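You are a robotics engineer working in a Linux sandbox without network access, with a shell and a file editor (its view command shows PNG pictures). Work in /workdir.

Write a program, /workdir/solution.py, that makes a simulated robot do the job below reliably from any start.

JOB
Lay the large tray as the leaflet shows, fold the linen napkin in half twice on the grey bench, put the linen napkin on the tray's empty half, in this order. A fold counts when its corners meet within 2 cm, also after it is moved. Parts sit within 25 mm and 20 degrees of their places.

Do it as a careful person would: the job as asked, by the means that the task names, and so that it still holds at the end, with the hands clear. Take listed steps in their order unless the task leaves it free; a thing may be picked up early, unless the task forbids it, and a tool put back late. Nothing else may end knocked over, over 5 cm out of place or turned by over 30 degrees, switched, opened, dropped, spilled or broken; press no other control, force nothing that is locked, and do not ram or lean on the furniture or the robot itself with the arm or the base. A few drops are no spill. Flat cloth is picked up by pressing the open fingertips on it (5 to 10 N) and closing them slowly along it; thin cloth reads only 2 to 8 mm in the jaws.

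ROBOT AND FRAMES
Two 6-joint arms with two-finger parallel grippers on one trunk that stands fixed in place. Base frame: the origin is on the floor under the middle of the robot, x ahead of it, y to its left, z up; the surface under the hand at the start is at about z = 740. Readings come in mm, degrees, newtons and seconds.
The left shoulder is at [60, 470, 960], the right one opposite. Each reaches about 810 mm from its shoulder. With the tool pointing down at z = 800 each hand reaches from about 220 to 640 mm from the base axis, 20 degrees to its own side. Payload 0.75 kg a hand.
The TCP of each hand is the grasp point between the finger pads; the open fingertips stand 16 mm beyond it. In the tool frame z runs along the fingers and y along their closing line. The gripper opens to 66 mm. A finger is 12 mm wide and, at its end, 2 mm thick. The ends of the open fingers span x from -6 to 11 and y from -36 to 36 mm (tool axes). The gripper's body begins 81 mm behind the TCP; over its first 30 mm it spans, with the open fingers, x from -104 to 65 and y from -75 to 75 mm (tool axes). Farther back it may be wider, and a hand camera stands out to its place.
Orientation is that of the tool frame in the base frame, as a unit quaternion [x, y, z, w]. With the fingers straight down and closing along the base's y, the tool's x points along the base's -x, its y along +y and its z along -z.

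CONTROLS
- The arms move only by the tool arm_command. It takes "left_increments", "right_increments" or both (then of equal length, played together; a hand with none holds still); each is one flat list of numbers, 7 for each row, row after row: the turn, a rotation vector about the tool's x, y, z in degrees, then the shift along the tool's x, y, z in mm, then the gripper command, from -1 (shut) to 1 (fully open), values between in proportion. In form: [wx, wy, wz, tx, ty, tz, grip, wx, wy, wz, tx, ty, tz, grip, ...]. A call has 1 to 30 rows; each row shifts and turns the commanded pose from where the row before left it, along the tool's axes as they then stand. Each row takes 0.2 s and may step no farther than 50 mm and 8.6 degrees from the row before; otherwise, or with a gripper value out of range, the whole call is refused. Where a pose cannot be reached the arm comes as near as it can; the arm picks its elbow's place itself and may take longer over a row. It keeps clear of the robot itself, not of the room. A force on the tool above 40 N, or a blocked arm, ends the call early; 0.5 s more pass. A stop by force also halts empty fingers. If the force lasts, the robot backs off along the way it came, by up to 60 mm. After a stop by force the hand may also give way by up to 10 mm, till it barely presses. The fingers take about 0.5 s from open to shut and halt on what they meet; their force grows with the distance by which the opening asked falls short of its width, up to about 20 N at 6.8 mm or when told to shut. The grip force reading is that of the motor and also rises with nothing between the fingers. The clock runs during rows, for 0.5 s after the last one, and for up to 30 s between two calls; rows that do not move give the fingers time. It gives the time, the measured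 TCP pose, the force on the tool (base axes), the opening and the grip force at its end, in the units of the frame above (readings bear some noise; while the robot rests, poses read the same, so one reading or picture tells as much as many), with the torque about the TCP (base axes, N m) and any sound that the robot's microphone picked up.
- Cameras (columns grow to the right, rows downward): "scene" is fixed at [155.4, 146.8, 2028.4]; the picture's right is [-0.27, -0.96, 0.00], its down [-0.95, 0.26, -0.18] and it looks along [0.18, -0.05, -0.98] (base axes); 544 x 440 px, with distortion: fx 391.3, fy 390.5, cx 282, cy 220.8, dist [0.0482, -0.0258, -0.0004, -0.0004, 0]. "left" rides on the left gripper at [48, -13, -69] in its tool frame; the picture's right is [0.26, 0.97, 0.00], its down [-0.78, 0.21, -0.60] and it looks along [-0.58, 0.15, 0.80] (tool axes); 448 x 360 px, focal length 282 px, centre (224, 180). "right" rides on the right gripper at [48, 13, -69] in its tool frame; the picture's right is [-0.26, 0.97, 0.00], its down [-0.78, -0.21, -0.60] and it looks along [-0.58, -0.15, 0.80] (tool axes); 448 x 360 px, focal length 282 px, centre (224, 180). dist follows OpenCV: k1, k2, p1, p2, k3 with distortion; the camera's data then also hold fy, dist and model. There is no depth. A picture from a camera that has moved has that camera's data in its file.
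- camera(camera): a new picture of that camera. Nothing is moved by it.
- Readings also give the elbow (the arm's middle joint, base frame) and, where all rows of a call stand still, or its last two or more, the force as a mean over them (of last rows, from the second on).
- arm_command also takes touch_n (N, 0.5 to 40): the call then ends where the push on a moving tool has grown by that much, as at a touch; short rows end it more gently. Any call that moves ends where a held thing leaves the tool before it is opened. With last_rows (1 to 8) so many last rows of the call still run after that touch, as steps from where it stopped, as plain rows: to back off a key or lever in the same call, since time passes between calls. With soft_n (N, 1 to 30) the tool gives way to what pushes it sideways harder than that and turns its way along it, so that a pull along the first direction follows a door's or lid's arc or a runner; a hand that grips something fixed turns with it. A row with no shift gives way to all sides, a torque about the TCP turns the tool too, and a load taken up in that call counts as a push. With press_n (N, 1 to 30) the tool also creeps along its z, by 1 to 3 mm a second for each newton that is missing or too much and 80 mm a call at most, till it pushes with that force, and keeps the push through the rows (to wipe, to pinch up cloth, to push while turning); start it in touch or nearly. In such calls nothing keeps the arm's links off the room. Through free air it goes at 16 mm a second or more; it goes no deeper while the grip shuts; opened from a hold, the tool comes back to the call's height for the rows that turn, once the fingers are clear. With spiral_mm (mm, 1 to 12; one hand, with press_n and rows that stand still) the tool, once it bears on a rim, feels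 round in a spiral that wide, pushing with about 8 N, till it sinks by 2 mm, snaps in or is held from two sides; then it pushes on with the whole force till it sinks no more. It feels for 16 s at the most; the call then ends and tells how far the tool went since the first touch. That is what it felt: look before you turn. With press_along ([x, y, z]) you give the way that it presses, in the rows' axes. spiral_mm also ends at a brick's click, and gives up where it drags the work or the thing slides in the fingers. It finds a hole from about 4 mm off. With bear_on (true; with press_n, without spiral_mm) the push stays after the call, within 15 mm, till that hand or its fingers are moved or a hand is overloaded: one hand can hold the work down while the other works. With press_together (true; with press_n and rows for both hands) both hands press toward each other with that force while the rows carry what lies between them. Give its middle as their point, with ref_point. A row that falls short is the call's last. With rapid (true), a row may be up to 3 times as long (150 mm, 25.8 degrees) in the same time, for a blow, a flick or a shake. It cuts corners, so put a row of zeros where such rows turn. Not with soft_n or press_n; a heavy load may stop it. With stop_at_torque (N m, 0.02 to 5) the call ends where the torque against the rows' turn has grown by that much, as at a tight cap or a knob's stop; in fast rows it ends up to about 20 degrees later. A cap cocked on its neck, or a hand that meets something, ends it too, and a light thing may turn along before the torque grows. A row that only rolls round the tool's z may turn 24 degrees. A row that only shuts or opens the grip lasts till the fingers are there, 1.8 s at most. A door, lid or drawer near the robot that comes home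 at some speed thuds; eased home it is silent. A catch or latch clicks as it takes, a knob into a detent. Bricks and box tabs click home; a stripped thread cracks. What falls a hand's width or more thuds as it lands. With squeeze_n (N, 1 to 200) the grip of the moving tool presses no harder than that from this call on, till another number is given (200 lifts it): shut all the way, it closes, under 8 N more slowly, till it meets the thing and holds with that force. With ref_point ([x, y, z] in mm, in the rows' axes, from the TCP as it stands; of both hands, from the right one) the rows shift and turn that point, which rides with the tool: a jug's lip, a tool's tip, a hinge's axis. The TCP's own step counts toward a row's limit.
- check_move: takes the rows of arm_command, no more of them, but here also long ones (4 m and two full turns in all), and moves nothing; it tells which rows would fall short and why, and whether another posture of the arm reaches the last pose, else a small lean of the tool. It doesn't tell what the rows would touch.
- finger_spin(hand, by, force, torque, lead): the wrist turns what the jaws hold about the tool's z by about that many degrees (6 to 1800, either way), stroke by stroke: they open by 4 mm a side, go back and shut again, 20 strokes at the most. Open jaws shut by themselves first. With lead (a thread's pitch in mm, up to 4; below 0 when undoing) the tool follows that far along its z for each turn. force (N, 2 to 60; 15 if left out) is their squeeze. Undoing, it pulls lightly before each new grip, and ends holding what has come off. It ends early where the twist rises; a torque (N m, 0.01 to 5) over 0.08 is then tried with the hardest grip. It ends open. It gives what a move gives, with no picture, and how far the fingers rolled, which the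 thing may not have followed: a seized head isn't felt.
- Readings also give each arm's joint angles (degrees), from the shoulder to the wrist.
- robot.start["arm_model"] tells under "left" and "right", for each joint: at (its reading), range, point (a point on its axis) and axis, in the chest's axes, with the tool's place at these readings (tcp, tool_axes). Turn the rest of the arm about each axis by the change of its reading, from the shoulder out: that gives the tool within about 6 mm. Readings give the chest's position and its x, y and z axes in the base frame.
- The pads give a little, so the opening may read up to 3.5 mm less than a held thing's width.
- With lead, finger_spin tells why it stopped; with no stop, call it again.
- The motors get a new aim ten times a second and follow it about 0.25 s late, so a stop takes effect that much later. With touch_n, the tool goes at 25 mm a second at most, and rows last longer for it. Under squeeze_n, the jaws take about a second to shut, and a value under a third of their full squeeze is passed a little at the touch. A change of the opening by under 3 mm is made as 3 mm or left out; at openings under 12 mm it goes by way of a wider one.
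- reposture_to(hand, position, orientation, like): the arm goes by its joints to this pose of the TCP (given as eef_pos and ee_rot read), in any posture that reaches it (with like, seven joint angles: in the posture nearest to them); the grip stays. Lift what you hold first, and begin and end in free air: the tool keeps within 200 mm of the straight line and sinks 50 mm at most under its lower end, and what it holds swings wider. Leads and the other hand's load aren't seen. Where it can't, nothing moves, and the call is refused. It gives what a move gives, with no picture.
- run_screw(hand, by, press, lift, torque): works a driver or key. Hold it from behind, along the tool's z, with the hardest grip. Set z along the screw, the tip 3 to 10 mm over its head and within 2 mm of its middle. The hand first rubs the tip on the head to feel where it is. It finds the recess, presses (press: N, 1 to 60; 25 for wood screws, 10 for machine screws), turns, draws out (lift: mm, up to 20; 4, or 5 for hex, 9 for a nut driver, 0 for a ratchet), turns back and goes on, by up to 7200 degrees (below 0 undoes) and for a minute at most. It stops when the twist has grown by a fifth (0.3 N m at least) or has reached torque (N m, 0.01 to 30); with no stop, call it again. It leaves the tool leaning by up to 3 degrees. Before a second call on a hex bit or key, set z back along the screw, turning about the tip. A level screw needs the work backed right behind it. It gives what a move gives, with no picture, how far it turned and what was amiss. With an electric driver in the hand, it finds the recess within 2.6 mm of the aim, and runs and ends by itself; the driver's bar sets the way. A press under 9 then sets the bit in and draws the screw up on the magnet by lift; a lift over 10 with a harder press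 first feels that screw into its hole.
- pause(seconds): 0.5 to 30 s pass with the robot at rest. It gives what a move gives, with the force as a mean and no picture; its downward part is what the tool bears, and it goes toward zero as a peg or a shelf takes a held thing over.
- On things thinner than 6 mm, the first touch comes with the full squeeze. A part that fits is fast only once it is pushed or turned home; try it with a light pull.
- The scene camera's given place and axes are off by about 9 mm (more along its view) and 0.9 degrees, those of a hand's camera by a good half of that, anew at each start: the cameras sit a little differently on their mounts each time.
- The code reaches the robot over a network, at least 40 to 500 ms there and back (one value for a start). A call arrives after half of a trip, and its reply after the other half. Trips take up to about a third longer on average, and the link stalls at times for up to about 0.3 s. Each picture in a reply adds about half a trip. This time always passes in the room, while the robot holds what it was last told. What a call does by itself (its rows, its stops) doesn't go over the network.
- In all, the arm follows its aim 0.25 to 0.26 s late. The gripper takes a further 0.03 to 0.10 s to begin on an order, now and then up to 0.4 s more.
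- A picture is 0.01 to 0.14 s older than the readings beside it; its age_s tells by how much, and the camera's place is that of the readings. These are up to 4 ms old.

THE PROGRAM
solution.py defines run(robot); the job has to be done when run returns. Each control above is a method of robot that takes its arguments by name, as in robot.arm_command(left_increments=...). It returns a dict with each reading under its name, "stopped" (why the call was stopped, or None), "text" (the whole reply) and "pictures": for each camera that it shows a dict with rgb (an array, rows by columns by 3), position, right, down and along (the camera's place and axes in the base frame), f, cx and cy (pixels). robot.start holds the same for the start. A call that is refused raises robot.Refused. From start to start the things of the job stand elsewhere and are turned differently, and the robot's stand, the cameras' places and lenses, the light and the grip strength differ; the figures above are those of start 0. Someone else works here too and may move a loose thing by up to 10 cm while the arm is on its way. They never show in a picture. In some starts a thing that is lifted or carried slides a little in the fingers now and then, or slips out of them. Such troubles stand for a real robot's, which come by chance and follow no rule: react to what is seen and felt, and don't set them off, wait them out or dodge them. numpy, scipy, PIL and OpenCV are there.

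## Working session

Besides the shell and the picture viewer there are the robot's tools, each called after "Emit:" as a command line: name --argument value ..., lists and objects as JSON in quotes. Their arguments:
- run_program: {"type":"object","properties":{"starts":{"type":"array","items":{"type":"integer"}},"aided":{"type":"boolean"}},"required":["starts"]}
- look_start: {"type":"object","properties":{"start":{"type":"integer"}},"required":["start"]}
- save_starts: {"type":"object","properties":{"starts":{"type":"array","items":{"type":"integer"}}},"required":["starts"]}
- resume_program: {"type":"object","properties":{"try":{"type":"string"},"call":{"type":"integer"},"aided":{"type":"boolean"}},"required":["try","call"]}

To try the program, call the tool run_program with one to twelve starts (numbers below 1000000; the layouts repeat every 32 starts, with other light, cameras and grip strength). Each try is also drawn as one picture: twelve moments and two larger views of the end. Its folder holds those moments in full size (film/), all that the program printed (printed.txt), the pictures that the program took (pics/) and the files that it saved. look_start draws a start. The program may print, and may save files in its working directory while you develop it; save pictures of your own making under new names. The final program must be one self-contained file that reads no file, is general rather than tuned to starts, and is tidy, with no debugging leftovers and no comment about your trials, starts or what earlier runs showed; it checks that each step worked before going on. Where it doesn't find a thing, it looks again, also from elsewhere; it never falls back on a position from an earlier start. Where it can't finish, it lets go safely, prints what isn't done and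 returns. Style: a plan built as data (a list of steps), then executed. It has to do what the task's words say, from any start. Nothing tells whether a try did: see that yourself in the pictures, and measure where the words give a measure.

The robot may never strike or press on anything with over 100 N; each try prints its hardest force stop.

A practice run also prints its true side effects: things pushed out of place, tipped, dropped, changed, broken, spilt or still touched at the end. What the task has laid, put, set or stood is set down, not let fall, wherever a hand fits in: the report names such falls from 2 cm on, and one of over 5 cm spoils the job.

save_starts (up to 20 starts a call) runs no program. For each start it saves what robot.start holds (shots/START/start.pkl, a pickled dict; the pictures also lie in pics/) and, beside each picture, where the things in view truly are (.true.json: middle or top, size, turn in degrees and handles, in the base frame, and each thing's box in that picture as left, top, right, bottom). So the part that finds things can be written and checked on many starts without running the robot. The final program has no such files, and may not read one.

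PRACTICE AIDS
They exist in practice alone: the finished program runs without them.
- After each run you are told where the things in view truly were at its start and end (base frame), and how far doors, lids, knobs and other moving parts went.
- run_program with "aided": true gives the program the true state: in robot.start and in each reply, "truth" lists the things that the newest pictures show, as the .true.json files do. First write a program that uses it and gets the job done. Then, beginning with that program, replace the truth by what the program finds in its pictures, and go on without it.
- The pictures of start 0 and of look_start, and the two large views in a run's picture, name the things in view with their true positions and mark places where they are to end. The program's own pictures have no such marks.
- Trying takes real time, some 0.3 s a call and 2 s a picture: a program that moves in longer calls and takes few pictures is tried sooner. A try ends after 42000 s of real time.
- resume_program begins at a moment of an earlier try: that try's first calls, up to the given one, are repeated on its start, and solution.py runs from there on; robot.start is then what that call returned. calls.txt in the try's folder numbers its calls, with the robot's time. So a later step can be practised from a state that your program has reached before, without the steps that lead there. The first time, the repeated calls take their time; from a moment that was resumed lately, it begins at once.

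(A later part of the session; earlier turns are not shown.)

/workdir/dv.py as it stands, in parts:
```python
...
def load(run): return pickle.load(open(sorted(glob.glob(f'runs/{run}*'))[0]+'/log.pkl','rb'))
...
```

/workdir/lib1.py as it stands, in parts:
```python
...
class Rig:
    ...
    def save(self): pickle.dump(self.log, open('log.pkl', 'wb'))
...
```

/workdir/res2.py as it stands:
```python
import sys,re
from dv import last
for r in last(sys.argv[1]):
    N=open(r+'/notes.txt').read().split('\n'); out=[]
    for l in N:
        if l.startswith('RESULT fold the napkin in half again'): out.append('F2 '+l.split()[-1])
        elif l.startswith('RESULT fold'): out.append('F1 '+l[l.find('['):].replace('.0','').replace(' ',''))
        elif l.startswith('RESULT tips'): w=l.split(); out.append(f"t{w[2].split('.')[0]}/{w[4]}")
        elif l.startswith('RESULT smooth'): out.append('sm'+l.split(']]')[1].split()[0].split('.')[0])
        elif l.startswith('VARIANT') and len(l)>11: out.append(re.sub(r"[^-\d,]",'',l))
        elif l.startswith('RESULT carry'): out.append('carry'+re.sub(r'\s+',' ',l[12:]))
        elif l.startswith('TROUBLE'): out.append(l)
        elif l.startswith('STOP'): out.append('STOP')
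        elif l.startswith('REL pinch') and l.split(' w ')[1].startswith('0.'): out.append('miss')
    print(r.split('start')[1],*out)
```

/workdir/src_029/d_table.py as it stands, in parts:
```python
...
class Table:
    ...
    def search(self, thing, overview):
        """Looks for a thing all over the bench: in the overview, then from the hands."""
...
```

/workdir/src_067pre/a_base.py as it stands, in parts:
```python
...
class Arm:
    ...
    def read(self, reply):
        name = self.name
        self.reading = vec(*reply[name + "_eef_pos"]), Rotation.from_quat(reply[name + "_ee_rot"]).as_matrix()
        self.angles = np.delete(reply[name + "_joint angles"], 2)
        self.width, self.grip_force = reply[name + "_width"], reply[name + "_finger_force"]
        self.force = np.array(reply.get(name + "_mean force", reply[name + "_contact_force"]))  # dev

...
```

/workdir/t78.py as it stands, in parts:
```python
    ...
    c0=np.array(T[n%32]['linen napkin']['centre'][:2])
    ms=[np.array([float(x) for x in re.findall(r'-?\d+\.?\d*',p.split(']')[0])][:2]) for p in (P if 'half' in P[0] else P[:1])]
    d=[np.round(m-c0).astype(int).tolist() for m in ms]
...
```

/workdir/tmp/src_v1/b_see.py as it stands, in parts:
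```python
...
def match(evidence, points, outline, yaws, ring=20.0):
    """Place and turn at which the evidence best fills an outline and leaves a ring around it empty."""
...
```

Emit:
run_program --starts '[466,498,530,562,594,469,501,533,565,455,473,451]' --aided true

```text
start 466: the program ran to its end; ended at 572 s after 263 calls; force stops 0; side effects: none; picture: runs/068_start466/film.png
truly, at the start (base frame, mm): green saucer middle [442.0, 325.0, 751.0], turned 33.0 degrees; green cup middle [641.0, 392.0, 771.0], turned -73.0 degrees; sugar sachet middle [687.0, -157.0, 781.0], turned -75.0 degrees; linen napkin middle [531.0, 58.0, 740.0], its own corners [[379.0, 185.0, 740.0], [404.0, -94.0, 740.0], [683.0, -69.0, 740.0], [658.0, 210.0, 740.0]], 100% lying open; grey bench top [660.0, -50.0, 740.0], turned -90.0 degrees; tray's empty half top [490.0, -232.0, 748.0], turned -90.0 degrees; brass finial middle [450.0, -1040.0, 775.0], turned -90.0 degrees; brass finial middle [500.0, -1040.0, 775.0], turned -90.0 degrees; dark post middle [500.0, -1090.0, 830.0], turned -90.0 degrees; drip needle middle [599.0, -1092.0, 805.0], turned -90.0 degrees; post board middle [520.0, -1090.0, 757.0], turned -90.0 degrees
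truly, at the end (base frame, mm): green saucer middle [527.0, -403.0, 759.0], turned 33.0 degrees; green cup middle [516.0, -403.0, 787.0], turned -176.0 degrees; sugar sachet middle [413.0, -396.0, 750.0], turned 0.0 degrees; linen napkin middle [482.0, -234.0, 754.0], its own corners [[416.0, -188.0, 748.0], [415.0, -199.0, 748.0], [413.0, -193.0, 748.0], [419.0, -195.0, 749.0]], 16% lying open; grey bench top [660.0, -50.0, 740.0], turned -90.0 degrees; tray's empty half top [490.0, -232.0, 748.0], turned -90.0 degrees

start 498: the program ran to its end; ended at 595 s after 295 calls; force stops 0; side effects: none; picture: runs/068_start498/film.png
truly, at the start (base frame, mm): green saucer middle [442.0, 325.0, 751.0], turned 33.0 degrees; green cup middle [641.0, 392.0, 771.0], turned -73.0 degrees; sugar sachet middle [687.0, -157.0, 781.0], turned -75.0 degrees; linen napkin middle [531.0, 58.0, 740.0], its own corners [[379.0, 185.0, 740.0], [404.0, -94.0, 740.0], [683.0, -69.0, 740.0], [658.0, 210.0, 740.0]], 100% lying open; grey bench top [660.0, -50.0, 740.0], turned -90.0 degrees; tray's empty half top [490.0, -232.0, 748.0], turned -90.0 degrees; brass finial middle [450.0, -1040.0, 775.0], turned -90.0 degrees; dark post middle [450.0, -1090.0, 830.0], turned -90.0 degrees; dark post middle [500.0, -1090.0, 830.0], turned -90.0 degrees; dark post middle [550.0, -1090.0, 830.0], turned -90.0 degrees; drip needle middle [599.0, -1092.0, 805.0], turned -90.0 degrees; post board middle [520.0, -1090.0, 757.0], turned -90.0 degrees; pale post middle [550.0, -1140.0, 830.0], turned -90.0 degrees
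truly, at the end (base frame, mm): green saucer middle [521.0, -396.0, 759.0], turned 35.0 degrees; green cup middle [508.0, -395.0, 786.0], turned -174.0 degrees; sugar sachet middle [406.0, -403.0, 750.0], turned -178.0 degrees; linen napkin middle [488.0, -225.0, 754.0], its own corners [[425.0, -186.0, 748.0], [436.0, -173.0, 748.0], [426.0, -180.0, 748.0], [427.0, -187.0, 750.0]], 17% lying open; grey bench top [660.0, -50.0, 740.0], turned -90.0 degrees; tray's empty half top [490.0, -232.0, 748.0], turned -90.0 degrees

start 530: the program ran to its end; ended at 561 s after 240 calls; force stops 0; side effects: none; picture: runs/068_start530/film.png
truly, at the start (base frame, mm): green saucer middle [442.0, 325.0, 751.0], turned 33.0 degrees; green cup middle [641.0, 392.0, 771.0], turned -73.0 degrees; sugar sachet middle [687.0, -157.0, 781.0], turned -75.0 degrees; linen napkin middle [531.0, 58.0, 740.0], its own corners [[379.0, 185.0, 740.0], [404.0, -94.0, 740.0], [683.0, -69.0, 740.0], [658.0, 210.0, 740.0]], 100% lying open; grey bench top [660.0, -50.0, 740.0], turned -90.0 degrees; tray's empty half top [490.0, -232.0, 748.0], turned -90.0 degrees; brass finial middle [450.0, -1040.0, 775.0], turned -90.0 degrees
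truly, at the end (base frame, mm): green saucer middle [524.0, -399.0, 759.0], turned 36.0 degrees; green cup middle [510.0, -400.0, 786.0], turned -174.0 degrees; sugar sachet middle [407.0, -399.0, 750.0], turned 0.0 degrees; linen napkin middle [501.0, -233.0, 754.0], its own corners [[444.0, -166.0, 752.0], [439.0, -178.0, 752.0], [436.0, -174.0, 751.0], [438.0, -183.0, 750.0]], 16% lying open; grey bench top [660.0, -50.0, 740.0], turned -90.0 degrees; tray's empty half top [490.0, -232.0, 748.0], turned -90.0 degrees

start 562: the program ran to its end; ended at 569 s after 244 calls; force stops 0; side effects: none; picture: runs/068_start562/film.png
truly, at the start (base frame, mm): green saucer middle [442.0, 325.0, 751.0], turned 33.0 degrees; green cup middle [641.0, 392.0, 771.0], turned -73.0 degrees; sugar sachet middle [687.0, -157.0, 781.0], turned -75.0 degrees; linen napkin middle [531.0, 58.0, 740.0], its own corners [[379.0, 185.0, 740.0], [404.0, -94.0, 740.0], [683.0, -69.0, 740.0], [658.0, 210.0, 740.0]], 100% lying open; grey bench top [660.0, -50.0, 740.0], turned -90.0 degrees; tray's empty half top [490.0, -232.0, 748.0], turned -90.0 degrees; brass finial middle [450.0, -1040.0, 775.0], turned -90.0 degrees
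truly, at the end (base frame, mm): green saucer middle [524.0, -398.0, 759.0], turned 35.0 degrees; green cup middle [511.0, -398.0, 786.0], turned -179.0 degrees; sugar sachet middle [409.0, -403.0, 750.0], turned -180.0 degrees; linen napkin middle [476.0, -243.0, 752.0], its own corners [[414.0, -185.0, 748.0], [414.0, -190.0, 749.0], [412.0, -188.0, 748.0], [414.0, -191.0, 748.0]], 17% lying open; grey bench top [660.0, -50.0, 740.0], turned -90.0 degrees; tray's empty half top [490.0, -232.0, 748.0], turned -90.0 degrees

start 594: the program ran to its end; ended at 524 s after 249 calls; force stops 0; side effects: none; picture: runs/068_start594/film.png
truly, at the start (base frame, mm): green saucer middle [442.0, 325.0, 751.0], turned 33.0 degrees; green cup middle [641.0, 392.0, 771.0], turned -73.0 degrees; sugar sachet middle [687.0, -157.0, 781.0], turned -75.0 degrees; linen napkin middle [531.0, 58.0, 740.0], its own corners [[379.0, 185.0, 740.0], [404.0, -94.0, 740.0], [683.0, -69.0, 740.0], [658.0, 210.0, 740.0]], 100% lying open; grey bench top [660.0, -50.0, 740.0], turned -90.0 degrees; tray's empty half top [490.0, -232.0, 748.0], turned -90.0 degrees; brass finial middle [450.0, -1040.0, 775.0], turned -90.0 degrees; brass finial middle [500.0, -1040.0, 775.0], turned -90.0 degrees; dark post middle [450.0, -1090.0, 830.0], turned -90.0 degrees; dark post middle [500.0, -1090.0, 830.0], turned -90.0 degrees; drip needle middle [599.0, -1092.0, 805.0], turned -90.0 degrees; post board middle [520.0, -1090.0, 757.0], turned -90.0 degrees; pale post middle [500.0, -1140.0, 830.0], turned -90.0 degrees
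truly, at the end (base frame, mm): green saucer middle [525.0, -399.0, 759.0], turned 36.0 degrees; green cup middle [513.0, -400.0, 786.0], turned -176.0 degrees; sugar sachet middle [409.0, -397.0, 750.0], turned -1.0 degrees; linen napkin middle [485.0, -238.0, 754.0], its own corners [[420.0, -199.0, 748.0], [413.0, -204.0, 754.0], [417.0, -199.0, 750.0], [415.0, -209.0, 749.0]], 16% lying open; grey bench top [660.0, -50.0, 740.0], turned -90.0 degrees; tray's empty half top [490.0, -232.0, 748.0], turned -90.0 degrees

start 469: the program ran to its end; ended at 610 s after 265 calls; force stops 0; side effects: none; picture: runs/068_start469/film.png
truly, at the start (base frame, mm): green saucer middle [400.0, 292.0, 751.0], turned -94.0 degrees; green cup middle [619.0, 289.0, 771.0], turned 80.0 degrees; sugar sachet middle [678.0, -173.0, 781.0], turned -88.0 degrees; linen napkin middle [497.0, -9.0, 740.0], its own corners [[351.0, 124.0, 740.0], [364.0, -155.0, 740.0], [643.0, -142.0, 740.0], [630.0, 138.0, 740.0]], 100% lying open; grey bench top [660.0, -100.0, 740.0], turned -90.0 degrees; tray's empty half top [490.0, -282.0, 748.0], turned -90.0 degrees; microwave timer dial middle [650.0, 877.0, 1007.0], turned to 0.0 degrees (shut 0.0, open 300.0); microwave power dial middle [650.0, 877.0, 1104.0], turned to 180.0 degrees (shut 0.0, open 180.0)
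truly, at the end (base frame, mm): green saucer middle [525.0, -445.0, 759.0], turned -83.0 degrees; green cup middle [512.0, -442.0, 786.0], turned -174.0 degrees; sugar sachet middle [411.0, -453.0, 750.0], turned 180.0 degrees; linen napkin middle [488.0, -286.0, 752.0], its own corners [[431.0, -227.0, 748.0], [427.0, -228.0, 750.0], [421.0, -216.0, 749.0], [431.0, -223.0, 749.0]], 19% lying open; grey bench top [660.0, -100.0, 740.0], turned -90.0 degrees; tray's empty half top [490.0, -282.0, 748.0], turned -90.0 degrees; large wooden tray middle [490.0, -365.0, 748.0], turned -90.0 degrees
truly, parts that move: microwave timer dial turns from 0 (shut) to 300 (open) degrees: 0 at the start, 0 to 0 on the way, 0 at the end; microwave power dial turns from 0 (shut) to 180 (open) degrees: 180 at the start, 180 to 180 on the way, 180 at the end

start 501: the program ran to its end; ended at 598 s after 273 calls; force stops 0; side effects: none; picture: runs/068_start501/film.png
truly, at the start (base frame, mm): green saucer middle [400.0, 292.0, 751.0], turned -94.0 degrees; green cup middle [619.0, 289.0, 771.0], turned 80.0 degrees; sugar sachet middle [678.0, -173.0, 781.0], turned -88.0 degrees; linen napkin middle [497.0, -9.0, 740.0], its own corners [[351.0, 124.0, 740.0], [364.0, -155.0, 740.0], [643.0, -142.0, 740.0], [630.0, 137.0, 740.0]], 100% lying open; grey bench top [660.0, -100.0, 740.0], turned -90.0 degrees; tray's empty half top [490.0, -282.0, 748.0], turned -90.0 degrees
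truly, at the end (base frame, mm): green saucer middle [524.0, -451.0, 759.0], turned -94.0 degrees; green cup middle [510.0, -449.0, 786.0], turned -176.0 degrees; sugar sachet middle [409.0, -450.0, 750.0], turned 0.0 degrees; linen napkin middle [476.0, -298.0, 755.0], its own corners [[420.0, -246.0, 753.0], [417.0, -242.0, 761.0], [410.0, -245.0, 759.0], [408.0, -255.0, 754.0]], 17% lying open; grey bench top [660.0, -100.0, 740.0], turned -90.0 degrees; tray's empty half top [490.0, -282.0, 748.0], turned -90.0 degrees; large wooden tray middle [490.0, -365.0, 748.0], turned -90.0 degrees

start 533: the program ran to its end; ended at 527 s after 232 calls; force stops 0; side effects: none; picture: runs/068_start533/film.png
truly, at the start (base frame, mm): green saucer middle [400.0, 292.0, 751.0], turned -94.0 degrees; green cup middle [619.0, 289.0, 771.0], turned 80.0 degrees; sugar sachet middle [678.0, -173.0, 781.0], turned -88.0 degrees; linen napkin middle [497.0, -9.0, 740.0], its own corners [[351.0, 124.0, 740.0], [364.0, -155.0, 740.0], [643.0, -142.0, 740.0], [630.0, 137.0, 740.0]], 100% lying open; grey bench top [660.0, -100.0, 740.0], turned -90.0 degrees; tray's empty half top [490.0, -282.0, 748.0], turned -90.0 degrees; microwave timer dial middle [650.0, 876.0, 1007.0], turned to 0.0 degrees (shut 0.0, open 300.0); large wooden tray middle [490.0, -365.0, 748.0], turned -90.0 degrees; sugar holder middle [678.0, -173.0, 752.0], turned -88.0 degrees
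truly, at the end (base frame, mm): green saucer middle [532.0, -446.0, 759.0], turned -97.0 degrees; green cup middle [516.0, -445.0, 786.0], turned -179.0 degrees; sugar sachet middle [416.0, -450.0, 750.0], turned 178.0 degrees; linen napkin middle [499.0, -278.0, 752.0], its own corners [[432.0, -224.0, 748.0], [435.0, -224.0, 751.0], [430.0, -214.0, 750.0], [442.0, -211.0, 749.0]], 18% lying open; grey bench top [660.0, -100.0, 740.0], turned -90.0 degrees; tray's empty half top [500.0, -280.0, 748.0], turned -92.0 degrees; large wooden tray middle [498.0, -363.0, 748.0], turned -92.0 degrees
truly, parts that move: microwave timer dial turns from 0 (shut) to 300 (open) degrees: 0 at the start, 0 to 0 on the way, 0 at the end

start 565: the program ran to its end; ended at 561 s after 252 calls; force stops 0; side effects: none; picture: runs/068_start565/film.png
truly, at the start (base frame, mm): green saucer middle [400.0, 292.0, 751.0], turned -94.0 degrees; green cup middle [619.0, 289.0, 771.0], turned 80.0 degrees; sugar sachet middle [678.0, -173.0, 781.0], turned -88.0 degrees; linen napkin middle [497.0, -9.0, 740.0], its own corners [[351.0, 124.0, 740.0], [364.0, -155.0, 740.0], [643.0, -142.0, 740.0], [630.0, 137.0, 740.0]], 100% lying open; grey bench top [660.0, -100.0, 740.0], turned -90.0 degrees; tray's empty half top [490.0, -282.0, 748.0], turned -90.0 degrees; large wooden tray middle [490.0, -365.0, 748.0], turned -90.0 degrees; microwave timer dial middle [650.0, 876.0, 1007.0], turned to 0.0 degrees (shut 0.0, open 300.0); microwave power dial middle [650.0, 876.0, 1104.0], turned to 180.0 degrees (shut 0.0, open 180.0); sugar holder middle [678.0, -173.0, 752.0], turned -88.0 degrees
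truly, at the end (base frame, mm): green saucer middle [528.0, -445.0, 759.0], turned -93.0 degrees; green cup middle [510.0, -446.0, 786.0], turned -174.0 degrees; sugar sachet middle [412.0, -446.0, 750.0], turned 0.0 degrees; linen napkin middle [491.0, -283.0, 753.0], its own corners [[435.0, -224.0, 748.0], [428.0, -233.0, 751.0], [424.0, -229.0, 748.0], [428.0, -226.0, 748.0]], 17% lying open; grey bench top [660.0, -100.0, 740.0], turned -90.0 degrees; tray's empty half top [490.0, -282.0, 748.0], turned -90.0 degrees; large wooden tray middle [490.0, -365.0, 748.0], turned -90.0 degrees
truly, parts that move: microwave timer dial turns from 0 (shut) to 300 (open) degrees: 0 at the start, 0 to 0 on the way, 0 at the end; microwave power dial turns from 0 (shut) to 180 (open) degrees: 180 at the start, 180 to 180 on the way, 180 at the end

start 455: the program ran to its end; ended at 511 s after 220 calls; force stops 0; side effects: none; picture: runs/068_start455/film.png
truly, at the start (base frame, mm): green saucer middle [338.0, 184.0, 751.0], turned -86.0 degrees; green cup middle [524.0, 92.0, 771.0], turned -37.0 degrees; sugar sachet middle [629.0, -354.0, 781.0], turned -80.0 degrees; linen napkin middle [450.0, -150.0, 740.0], its own corners [[305.0, -15.0, 740.0], [315.0, -295.0, 740.0], [595.0, -285.0, 740.0], [585.0, -5.0, 740.0]], 100% lying open; grey bench top [610.0, -250.0, 740.0], turned -90.0 degrees; tray's empty half top [440.0, -432.0, 748.0], turned -90.0 degrees; microwave power dial middle [600.0, 727.0, 1104.0], turned to 180.0 degrees (shut 0.0, open 180.0); microwave timer dial middle [600.0, 727.0, 1007.0], turned to 0.0 degrees (shut 0.0, open 300.0); large wooden tray middle [440.0, -515.0, 748.0], turned -90.0 degrees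; sugar holder middle [629.0, -354.0, 752.0], turned -80.0 degrees; leaflet middle [781.0, -471.0, 873.0], turned -86.0 degrees
truly, at the end (base frame, mm): green saucer middle [473.0, -601.0, 759.0], turned -114.0 degrees; green cup middle [460.0, -605.0, 786.0], turned -174.0 degrees; sugar sachet middle [358.0, -602.0, 750.0], turned 0.0 degrees; linen napkin middle [439.0, -427.0, 752.0], its own corners [[368.0, -372.0, 749.0], [372.0, -372.0, 749.0], [373.0, -369.0, 748.0], [372.0, -372.0, 750.0]], 18% lying open; grey bench top [610.0, -250.0, 740.0], turned -90.0 degrees; tray's empty half top [440.0, -432.0, 748.0], turned -90.0 degrees; large wooden tray middle [440.0, -515.0, 748.0], turned -90.0 degrees
truly, parts that move: microwave power dial turns from 0 (shut) to 180 (open) degrees: 180 at the start, 180 to 180 on the way, 180 at the end; microwave timer dial turns from 0 (shut) to 300 (open) degrees: 0 at the start, 0 to 0 on the way, 0 at the end

start 473: the program ran to its end; ended at 565 s after 252 calls; force stops 0; side effects: none; picture: runs/068_start473/film.png
truly, at the start (base frame, mm): green saucer middle [378.0, 326.0, 751.0], turned 154.0 degrees; green cup middle [580.0, 347.0, 771.0], turned -50.0 degrees; sugar sachet middle [618.0, -240.0, 781.0], turned -82.0 degrees; linen napkin middle [491.0, 11.0, 740.0], its own corners [[333.0, 131.0, 740.0], [371.0, -147.0, 740.0], [649.0, -109.0, 740.0], [611.0, 169.0, 740.0]], 100% lying open; grey bench top [610.0, -100.0, 740.0], turned -90.0 degrees; tray's empty half top [440.0, -282.0, 748.0], turned -90.0 degrees; brass finial middle [400.0, -1090.0, 775.0], turned -90.0 degrees
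truly, at the end (base frame, mm): green saucer middle [474.0, -449.0, 759.0], turned 160.0 degrees; green cup middle [461.0, -448.0, 786.0], turned -174.0 degrees; sugar sachet middle [359.0, -449.0, 750.0], turned -1.0 degrees; linen napkin middle [445.0, -272.0, 753.0], its own corners [[400.0, -205.0, 748.0], [401.0, -209.0, 750.0], [397.0, -203.0, 748.0], [404.0, -204.0, 749.0]], 16% lying open; grey bench top [610.0, -100.0, 740.0], turned -90.0 degrees; tray's empty half top [440.0, -282.0, 748.0], turned -90.0 degrees; large wooden tray middle [440.0, -365.0, 748.0], turned -90.0 degrees

start 451: the program ran to its end; ended at 560 s after 256 calls; force stops 0; side effects: none; picture: runs/068_start451/film.png
truly, at the start (base frame, mm): green saucer middle [417.0, 437.0, 751.0], turned 99.0 degrees; green cup middle [656.0, 191.0, 771.0], turned 133.0 degrees; sugar sachet middle [572.0, -59.0, 781.0], turned -113.0 degrees; linen napkin middle [343.0, 234.0, 740.0], its own corners [[204.0, 375.0, 740.0], [202.0, 95.0, 740.0], [482.0, 93.0, 740.0], [484.0, 373.0, 740.0]], 100% lying open; grey bench top [560.0, 100.0, 740.0], turned -90.0 degrees; tray's empty half top [390.0, -82.0, 748.0], turned -90.0 degrees; brass finial middle [400.0, -890.0, 775.0], turned -90.0 degrees; brass finial middle [450.0, -890.0, 775.0], turned -90.0 degrees; post board middle [420.0, -940.0, 757.0], turned -90.0 degrees
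truly, at the end (base frame, mm): green saucer middle [430.0, -252.0, 759.0], turned 103.0 degrees; green cup middle [418.0, -250.0, 787.0], turned 176.0 degrees; sugar sachet middle [312.0, -251.0, 750.0], turned 179.0 degrees; linen napkin middle [404.0, -86.0, 753.0], its own corners [[357.0, -23.0, 749.0], [352.0, -42.0, 750.0], [354.0, -34.0, 750.0], [360.0, -33.0, 749.0]], 16% lying open; grey bench top [560.0, 100.0, 740.0], turned -90.0 degrees; tray's empty half top [390.0, -82.0, 748.0], turned -90.0 degrees
```

```bash
cd /workdir; python3 res2.py 068 | cut -c1-260; grep -H "plan fold" runs/068_*/notes.txt | cut -c15-190; grep -H "STOP" runs/068_*/notes.txt | cut -c1-220
```

```text
451 F1 [6,6,6,6] F2 14 t28/14 t19/14 t14/13 carry [ 3.9 -11.2 0. ] -5.5 t17/20
455 F1 [2,3,3,2] F2 5 t5/5 carry [-8.9 -1.7 0. ] 3.04 t5/6
466 F1 [4,4,4,4] F2 14 t16/14 t5/7 carry [-15.6 -13.7 0. ] 0.95 t19/18 t10/11
469 F1 [12,13,13,12] F2 13 t14/13 carry [-11.8 -6.8 0. ] -1.5 t11/15
473 F1 [5,6,6,5] F2 17 t7/17 carry [-0.8 1. 0. ] -12.97 t16/17 t8/7
498 F1 [17,11,11,17] F2 34 t34/34 t22/17 t33/18 t23/16 t13/14 carry [-8.1 -5.7 0. ] 2.11 t21/20 STOP t14/17
501 F1 [2,5,5,2] F2 22 t20/22 t18/18 t15/12 carry [-19.5 -22.8 0. ] 3.88 t18/17
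530 F1 [4,3,3,4] F2 16 t10/16 carry [ 5. -5.8 0. ] -4.9 t13/18
533 F1 [15,11,11,15] F2 15 t8/15 STOP carry [-0.6 0.1 0. ] -1.35 t9/16
562 F1 [3,3,3,3] F2 12 t14/12 carry [-22.4 -18.2 0. ] 0.43 t17/16 t6/6
565 F1 [10,17,17,10] F2 15 t16/15 t11/16 carry [-10.1 -6.5 0. ] 1.28 t7/12
594 F1 [6,2,2,6] F2 26 t27/26 t15/9 carry [-12.3 -14.1 0. ] 11.61 t8/11
451/notes.txt:plan fold [343.1 235.5 740. ] 89.31 to [400.  80. 740.] 5.0 [  4.   4.  30. -20.] [20. 20. 30. 20.] ease 4.67 run 145.0 half 123.77
451/notes.txt:plan fold [396.1 126.3 740. ] 96.04 to [470. 100. 740.] 75.0 [36. 36. 30. 10.] [36. 36. 30.  0.] ease 6.51 run 230.0 half 39.84
455/notes.txt:plan fold [ 442.7 -153.   740. ] 91.85 to [ 400. -100.  740.] 155.0 [ 16.  12. -30.  -0.] [  0.   0. -30. -20.] ease 4.29 run 145.0 half 123.97
455/notes.txt:plan fold [416.4 -59.5 740. ] 62.89 to [470.  20. 740.] 90.0 [40. 40. 30. 20.] [36. 36. 30. 10.] ease 2.27 run 230.0 half 40.79
466/notes.txt:plan fold [526.5  54.4 740. ] 96.54 to [450.  80. 740.] 5.0 [ -4.  -4.  20. -30.] [28. 12. 40. 30.] ease 1.0 run 145.0 half 124.0
466/notes.txt:plan fold [451.  124.3 740. ] 94.13 to [530.  40. 740.] 75.0 [ 36.  36.  30. -20.] [48. 48. 30. 10.] ease 3.43 run 230.0 half 39.75
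469/notes.txt:plan fold [497.  -10.2 740. ] 93.55 to [450.  80. 740.] 5.0 [ -4.  -4.  20. -30.] [12. 12. 40. 30.] ease 1.0 run 145.0 half 123.86
469/notes.txt:plan fold [448.7 129.3 740. ] 95.56 to [515. -20. 740.] 90.0 [ 36.  36.  30. -10.] [48. 48. 30.  0.] ease 1.92 run 230.0 half 42.2
473/notes.txt:plan fold [486.3   6.8 740. ] 99.57 to [400.  20. 740.] 5.0 [ -4.  -4.  30. -30.] [12. 12. 30. 20.] ease 8.97 run 185.0 half 123.71
473/notes.txt:plan fold [391.9  64.2 740. ] 95.14 to [470.   0. 740.] 90.0 [36. 36. 30. 10.] [36. 36. 30. 10.] ease 9.0 run 230.0 half 40.68
498/notes.txt:plan fold [525.7  58.7 740. ] 96.24 to [450.  80. 740.] 5.0 [ -4.  -4.  20. -30.] [28. 12. 40. 30.] ease 1.0 run 145.0 half 123.91
498/notes.txt:plan fold [446.6 127.2 740. ] 95.26 to [530.  40. 740.] 75.0 [ 36.  36.  30. -20.] [48. 48. 30. 10.] ease 3.79 run 230.0 half 43.92
501/notes.txt:plan fold [500.3  -9.7 740. ] 92.49 to [450.  80. 740.] 5.0 [ -4.  -4.  20. -30.] [12. 12. 40. 30.] ease 1.0 run 145.0 half 123.98
501/notes.txt:plan fold [443.7 124.9 740. ] 95.48 to [515. -20. 740.] 90.0 [ 36.  36.  30. -10.] [48. 48. 30.  0.] ease 3.35 run 230.0 half 39.26
530/notes.txt:plan fold [525.1  58.  740. ] 95.33 to [440.  60. 740.] 5.0 [ -4.  -4.  10. -30.] [28. 28. 30. 20.] ease 3.78 run 145.0 half 124.0
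530/notes.txt:plan fold [438.2 103.3 740. ] 94.73 to [485.  40. 740.] 75.0 [ 40.  40.  30. -10.] [44. 44. 30. 20.] ease 8.1 run 205.0 half 36.89
533/notes.txt:plan fold [499.   -7.5 740. ] 92.44 to [450.  80. 740.] 5.0 [ -4.  -4.  20. -30.] [12. 12. 40. 30.] ease 1.0 run 145.0 half 123.57
533/notes.txt:plan fold [449.8 126.7 740. ] 95.86 to [530.   0. 740.] 75.0 [ 36.  36.  30. -30.] [48. 48. 30. 20.] ease 2.85 run 230.0 half 45.34
562/notes.txt:plan fold [526.9  58.2 740. ] 95.79 to [450.  80. 740.] 5.0 [ -4.  -4.  20. -30.] [28. 12. 40. 30.] ease 1.0 run 145.0 half 124.0
562/notes.txt:plan fold [439.7 127.3 740. ] 93.61 to [515. -20. 740.] 90.0 [ 36.  36.  30. -10.] [44. 44. 30.  0.] ease 4.37 run 230.0 half 37.71
565/notes.txt:plan fold [500.5 -11.1 740. ] 92.58 to [450.  80. 740.] 5.0 [ -4.  -4.  20. -30.] [12. 12. 40. 30.] ease 1.0 run 145.0 half 123.97
565/notes.txt:plan fold [452.  125.6 740. ] 92.72 to [515. -20. 740.] 90.0 [ 36.  36.  30. -10.] [48. 48. 30.  0.] ease 4.17 run 230.0 half 42.24
594/notes.txt:plan fold [522.8  55.8 740. ] 97.01 to [440.  60. 740.] 5.0 [ -4.  -4.  10. -30.] [28. 28. 30. 20.] ease 3.98 run 145.0 half 124.0
594/notes.txt:plan fold [441.9 103.3 740. ] 94.99 to [515.  40. 740.] 75.0 [ 36.  36.  30. -10.] [44. 44. 30. 10.] ease 7.79 run 230.0 half 39.84
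runs/068_start498/notes.txt:STOP 577.3 stopped in row 5 (right hand): the held thing left the tool; the commanded pose is now the measured one [('right', [436.0, -187.0, 765.0], [1.0, 1.0, 13.0])]
runs/068_start533/notes.txt:STOP 505.6 right hand out of reach, approached as far as the arm can [('right', [549.0, -309.0, 771.0], [-21.0, -4.0, 2.0])]
```

```bash
cd /workdir && grep -n -B22 -A22 "^STOP" runs/068_start533/notes.txt | cut -c1-230; grep -h "^option taken" runs/068_*/notes.txt; grep -n "ERR tray" runs/068_start533/notes.txt
```

```text
244-pic 70 right locate tray None
245-see tray 0.62 [ 491.9 -365.2  740. ] -0.38
246-ERR tray [ 1.9 -0.2  0. ] 0
247-pic 71 right locate napkin None
248-see napkin 0.99 [495.8  16.4 740. ] -15.99
249-corners [[567.2, 55.0], [451.2, 90.7], [422.5, -22.4], [539.5, -59.0]] [20 20 16 20]
250-ERR napkin [ 1.1 10.1  0. ] 
251-  napkin seen [[446, 79, 740], [452, 81, 742], [449, 90, 742], [458, 88, 741]] 756.0 0.2 [[420, -28], [525, -61], [560, 56], [449, 90]]
252-option 0 5.87 90.0 24.0 8.0 30.0 0.0 -8.02
253-option -20 5.87 -90.0 -24.0 8.0 30.0 0.0 -21.54
254-option 20 5.87 90.0 24.0 16.0 20.0 0.0 4.92
255-option taken 5.87 -8.02 0.0
256-pic 72 right hover napkin None
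257-as seen [ 0.4 -0.7  0. ] 23 27
258-above [0.1 0.4 4.7]
259-tilts [0.1]
260-REL pinch r level -2.4 -2.7 shift -0.7 -22.5 z 1.4 F 2 w 2.0 None
261-pic 73 right pinch None
262-  napkin pinch [[441, 69, 740], [443, 70, 743], [442, 81, 742], [452, 79, 741]] 758.0 0.17 [[424, -37], [510, -57], [554, 52], [442, 81]]
263-REL drawn 1.9 None
264-pic 74 right drawn None
265-  napkin drawn [[421, -227, 748], [423, -229, 752], [419, -218, 750], [429, -214, 749]] 767.0 0.18 [[419, -218], [436, -337], [529, -325], [535, -212]]
266:STOP 505.6 right hand out of reach, approached as far as the arm can [('right', [549.0, -309.0, 771.0], [-21.0, -4.0, 2.0])]
267-pic 75 right locate napkin None
268-see napkin 0.67 [ 502.  -270.3  748. ] 3.54
269-corners [[556.5, -208.9], [431.8, -212.1], [445.5, -332.4], [541.5, -327.1]] [19 20 19 18]
270-ERR napkin [-5.1  7.9  8. ] 
271-  napkin seen [[432, -224, 748], [435, -224, 751], [430, -214, 750], [442, -211, 749]] 766.0 0.18 [[430, -214], [444, -333], [542, -327], [547, -212]]
272-RESULT carry [-0.6  0.1  0. ] -1.35
273-RESULT put the napkin on the tray's empty half 509.5 16
274-plan corner right 43.65 0.0 -90.0 16.0 9.0
275-plan corner right 43.65 0.0 -90.0 0.0 9.0
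276-pic 76 right tips None
277-RESULT tips 9.13 true 16
278-RESULT make the napkin's corners meet on the tray 513.7 16
279-pic 77 right locate sugar sachet None
280-see sugar sachet 0.99 [ 418.4 -450.5  748. ] -92.25
281-ERR sugar sachet [ 2.4 -0.5  0. ] 0
282-pic 78 right locate tray None
283-see tray 0.64 [ 498.9 -362.6  740. ] -2.25
284-ERR tray [0.9 0.4 0. ] 0
285-hover saucer 0.52 [6.2 0.  0. ]
286-hover cup 0.7 [4.9 0.8 0. ]
287-bring saucer [ 529.  -446.6  748. ] 0 goal [ 534.4 -452.1  748. ] off 7.64 0.0
288-bring cup [ 528.7 -445.1  755. ] -178.0 goal [ 529.  -446.6  752. ] off 1.55 4.25
option taken 5.56 -19.18 -14.0
option taken 6.29 -8.06 0.0
option taken 8.5 -20.82 0.0
option taken 6.44 -11.29 0.0
option taken 6.24 -4.85 0.0
option taken 7.03 -7.56 0.0
option taken 6.52 -30.7 0.0
option taken 6.21 -27.72 0.0
option taken 7.74 -13.59 0.0
option taken 5.87 -8.02 0.0
option taken 6.07 -23.89 -28.0
option taken 5.93 -17.31 -14.0
option taken 7.38 -10.77 0.0
option taken 7.73 -10.74 0.0
51:ERR tray [ 1.9 -0.2  0. ] 0
91:ERR tray [ 1.9 -0.2  0. ] 0
138:ERR tray [ 1.9 -0.2  0. ] 0
165:ERR tray [ 1.9 -0.2  0. ] 0
246:ERR tray [ 1.9 -0.2  0. ] 0
284:ERR tray [0.9 0.4 0. ] 0
```

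View /workdir/runs/068_start533/film.png

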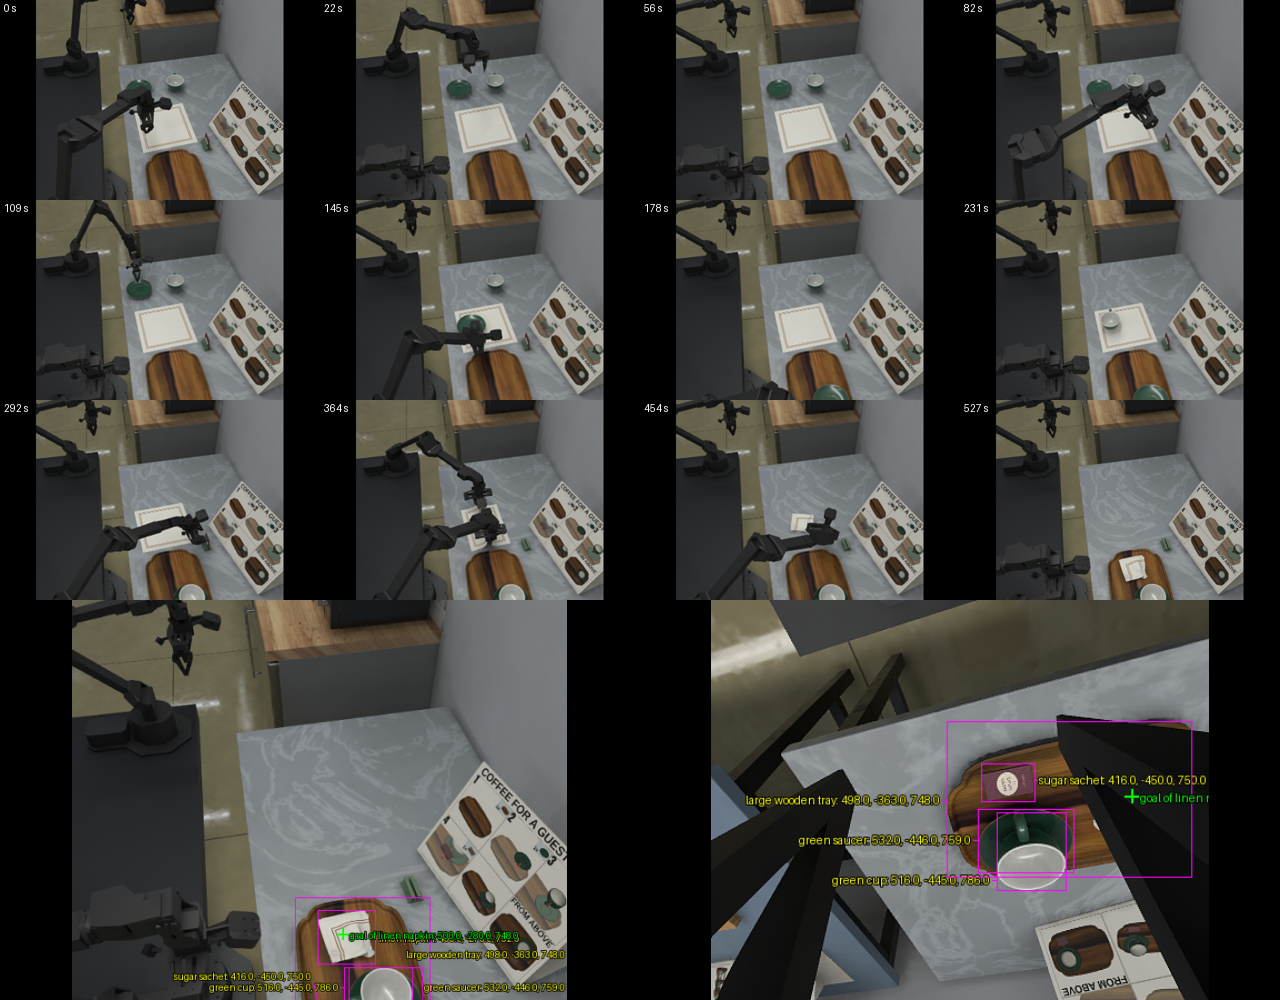

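```bash
cd /workdir && cat > t80.py <<'EOF'
import glob,re,numpy as np
rows=[]
for f in sorted(glob.glob('runs/*/notes.txt')):
    run=f.split('/')[1]
    if int(run[:3])<53: continue
    L=open(f).read().split('\n'); stage=0; seq=[]; n=0
    if not any('calibrate' in l and 'RESULT' in l for l in L): continue
    for l in L:
        if l.startswith('RESULT carry'): stage=1
        m=re.match(r'RESULT tips (\S+) true (\S+)',l)
        if m and m[1]!='None' and m[2]!='None': seq.append([stage,float(m[1]),float(m[2]),n])
        if l.startswith('pic') and ' slid ' in l: n+=1
    for i,s in enumerate(seq):
        nxt=seq[i+1] if i+1<len(seq) and seq[i+1][0]==s[0] else None
        rows.append((run,*s,nxt[2] if nxt else np.nan))
R=np.array([r[1:] for r in rows]); print(len(R),len({r[0] for r in rows}))
last=np.isnan(R[:,4])
for st in (0,1):
    print('stage',st,'final true',np.sort(R[last&(R[:,0]==st),2]).astype(int).tolist())
print('seen bins: true values')
for lo,hi in ((0,8),(8,11),(11,13),(13,15),(15,17),(17,20)):
    m=(R[:,1]>=lo)&(R[:,1]<hi); print(lo,hi,np.sort(R[m,2]).astype(int).tolist())
print('slides with seen<22: stage n seen true -> true')
for r in R[~last&(R[:,1]<22)]: print(f'{int(r[0])}/{int(r[3])}:{r[1]:.0f},{r[2]:.0f}>{r[4]:.0f}',end='  ')
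EOF
python3 t80.py
```

```text
136 46
stage 0 final true [4, 5, 6, 6, 7, 7, 7, 8, 8, 9, 9, 9, 9, 9, 9, 10, 10, 10, 11, 12, 12, 12, 13, 13, 13, 14, 14, 14, 15, 15, 15, 15, 16, 16, 16, 16, 16, 16, 16, 17, 17, 18, 19, 19, 20]
stage 1 final true [6, 6, 7, 7, 9, 9, 9, 9, 9, 9, 10, 10, 11, 11, 11, 11, 11, 12, 12, 12, 12, 13, 13, 13, 13, 14, 14, 14, 15, 15, 15, 15, 15, 16, 17, 17, 17, 17, 18, 18, 18, 19, 20, 20, 21, 30]
seen bins: true values
0 8 [4, 5, 6, 6, 6, 7, 9, 9, 9, 9, 10, 11, 11, 11, 12, 12, 12, 14, 15, 15, 16, 16, 17, 17, 19, 19, 19, 20]
8 11 [6, 7, 7, 8, 8, 9, 9, 9, 11, 11, 12, 13, 14, 15, 16, 16, 16, 16, 17]
11 13 [7, 7, 9, 9, 10, 11, 12, 13, 14, 14, 15, 15, 15, 15, 16, 30]
13 15 [9, 9, 10, 12, 13, 13, 13, 13, 13, 14, 15, 16, 17, 18, 18]
15 17 [9, 12, 12, 14, 15, 15, 15, 15, 17, 17, 20, 29, 34]
17 20 [10, 10, 11, 12, 14, 14, 16, 16, 17, 17, 17, 18, 18, 18, 18, 18, 18, 20, 21, 26]
slides with seen<22: stage n seen true -> true
0/0:18,16>6  0/0:20,17>7  0/0:18,18>9  0/0:17,34>26  0/1:20,26>19  0/1:18,11>10  0/0:16,29>22  1/0:15,15>12  0/0:18,17>16  1/1:20,18>18  0/0:16,12>4  0/0:15,15>10  1/0:20,12>7  1/1:19,18>9  0/0:21,19>14  0/1:19,14>13  0/0:17,14>7  1/1:19,18>11  1/0:16,17>7  1/4:22,20>17  0/0:21,22>18  0/1:18,18>12  1/0:18,16>6  0/0:16,15>16  
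```

```bash
cd /workdir && cat > t81.py <<'EOF'
import glob,re,pickle,numpy as np,ast
from fake import truth
np.set_printoptions(precision=1,suppress=True,linewidth=200)
rows=[]
for f in sorted(glob.glob('runs/*/notes.txt')):
    run=f.split('/')[1]; n=int(run.split('start')[1])
    if int(run[:3])<53: continue
    L=open(f).read().split('\n')
    if not any('RESULT carry' in l for l in L) or not any('calibrate' in l and 'RESULT' in l for l in L): continue
    src=open(f.replace('notes.txt','solution.py')).read(); g=re.search(r'put_napkin, drag, (-?\d+), (-?\d+)',src); gu,gv=int(g[1]),int(g[2])
    k=max(i for i,l in enumerate(L) if l.startswith('option taken')); see=[l for l in L[:k] if l.startswith('see napkin')][-1]
    v=[float(x) for x in re.findall(r'-?\d+\.?\d*',see)]; c0=np.array(v[1:3])
    co=np.array(ast.literal_eval([l for l in L[:k] if l.startswith('corners')][-1][8:].split(']]')[0]+']]')); yaw0=np.degrees(np.arctan2(*(co[3]-co[1])[::-1]))+45
    o=[float(x) for x in L[k].split()[2:]]; opts=[[float(x) for x in l.split()[1:]] for l in L[k-3:k]]; op=min(opts,key=lambda q:abs(q[-1]-o[1]))
    LOG=pickle.load(open(f.replace('notes.txt','log.pkl'),'rb')); T={}
    for e in LOG:
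        for t in e['truth'] or []: T[t['name']]=t
    if "tray's empty half" not in T: continue
    place=np.array(T["tray's empty half"]['top'][:2]); mid=np.array(T['linen napkin']['centre'][:2])
    r=[l for l in L if 'RESULT carry' in l][-1]; rv=[float(x) for x in re.findall(r'-?\d+\.?\d*',r)]
    goal=place+[gv,-(gu+83)]
    rows.append((n,n%32,*(c0-goal),yaw0,op[0],op[6],o[1],*(mid-goal),*rv[:2],rv[3],*(mid-place)))
R=np.array(rows); np.save('tmp/carry.npy',R)
print('n lay dx dy yaw0 askew twist yawplan | true-goal | seen-goal yaw | true-place')
for r in R[np.argsort(R[:,2])]: print(' '.join(f'{x:5.0f}' for x in r))
EOF
python3 t81.py
```

```text
n lay dx dy yaw0 askew twist yawplan | true-goal | seen-goal yaw | true-place
  530    18   -37   289   -16     0     0   -14     9   -13     5    -6    -5    11    -1
  333    13   -25   374     6     0     0    -9     1    -5    -5    -2     1     9     7
  324     4   -23   381    -1     0     0   -15     4    -5    -3    -1    -6    12     7
  326     6   -23   381    -1     0     0    -5     1    -5    -7     3    -5     9     7
  321     1   -22   319     3     0     0   -15    15    -6     8    -0   -14    23     6
  594    18   -20   288   -14     0     0   -11    -7   -18   -12   -14    12    -5    -6
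  385     1   -18   328     6     0     0    -9   -10    -9   -11    -3    -4    -8     3
  332    12   -16   377     2     0     0    -7    -3    -8    -8    -2    -0     5     4
  469    21   -16   256     3     0     0   -11    -4   -16   -12    -7    -2    -2    -4
  431    15   -15   234     2     0     0   -21    -9   -16   -18   -10    -8    -7    -4
  322     2   -15   232     0     0     0   -10     0    -9    -8    -2   -10     8     3
  455     7   -15   449     2     0     0    -8    -3    -7    -9    -2     3    -1     5
  392     8   -12   330     4     0     0   -10    -2   -11    -6    -1     3     0     1
  327     7   -12   420     7     0   -14     9    -4   -17   -15   -12     7     4    -5
  391     7   -11   426     1     0     0    -9    -3     1    -3     2    -2    -1    13
  425     9    -9   247     9     0     0   -20    -5    -6   -14     3   -20    -3     6
  423     7    -8   420     5     0     0   -16     3     1    -1     4    -4     5    13
  533    21    -6   284   -14     0     0    -8    -3   -10    -1     0    -1    -1     2
  473    25    -4   277   -11     0     0    -5     3    -2    -1     1   -13     5    10
  498    18    -3   293   -21     0     0    -8    -4    -5    -8    -6     2    -2     7
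  429    13    -2   386    -8     0     0    -5    10   -11     2    -8     2    12     1
  386     2    -1   230    -6     0     0   -17    -4   -15    -7    -8   -12    -2    -3
  562    18    -1   192    14     0   -28   -24   -16   -23   -22   -18     0   -14   -11
  417     1    -0   334    11     0     0   -11    -7   -13   -14    -5     2    -5    -1
  428    12     4   377     6     0     0   -15    13    -6     6    -1   -10    15     6
  565    21     5   252    12     0   -14   -17    -1   -13   -10    -6     1     1    -1
  390     6    11   355    20     0   -14   -14    -6    -9   -16    -4     6    -4     3
  388     4    15   394     9     0     0    -7    10   -11     1    -6    -3    12     1
  501    21    20   275     2     0     0   -28   -16   -28   -20   -23     4   -14   -16
  466    18    26   288   -19     0     0   -21   -10   -14   -16   -14     1    -8    -2
  334    14    26   332    -5     0     0   -10     9    -8     5    -4    -4    17     4
  325     5    29   280    -1     0     0   -17     1   -10    -4    -3    -8     9     2
  393     9    35   284   -36     0     0    -3   -15   -16   -17   -14     4   -13    -4
  421     5    35   288     7     0     0   -20    -3    -7    -5     1    -4    -1     5
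  320     0    36   326    -2     0     0   -11    16   -10     7    -4    -3    24     2
  451     3    36   208   -15     0   -14   -19    12   -16     4   -11    -6    14    -4
  323     3    37   200   -14     0     0   -28     9   -16     1    -8   -14    17    -4
  389     5    37   274     2     0     0   -18    -8   -25   -14   -19    -2    -6   -13
  430    14    38   322     2     0     0   -15    -6    -1   -11     7   -17    -4    11
  384     0    39   327     1     0     0   -15     5   -12     2    -6    -5     7     0
  387     3    40   193    -8     0     0   -22    -8   -19   -16   -11   -10    -6    -7
  416     0    40   318     6     0     0   -16     1    -7    -7    -8    -1     3     5
  419     3    43   205   -15     0   -14   -20    -2   -16    -6    -8    -6     0    -4
  363    11    53   294   -10     0     0    -5    -3    -9    -6    -2    -9     5     3
  394    10    62   336    -5     0     0    -4     6   -11     1    -7    -7     8     1
  426    10    71   355    -7     0     0    -2    -1    -6    -8    -3    -2     1     6
```

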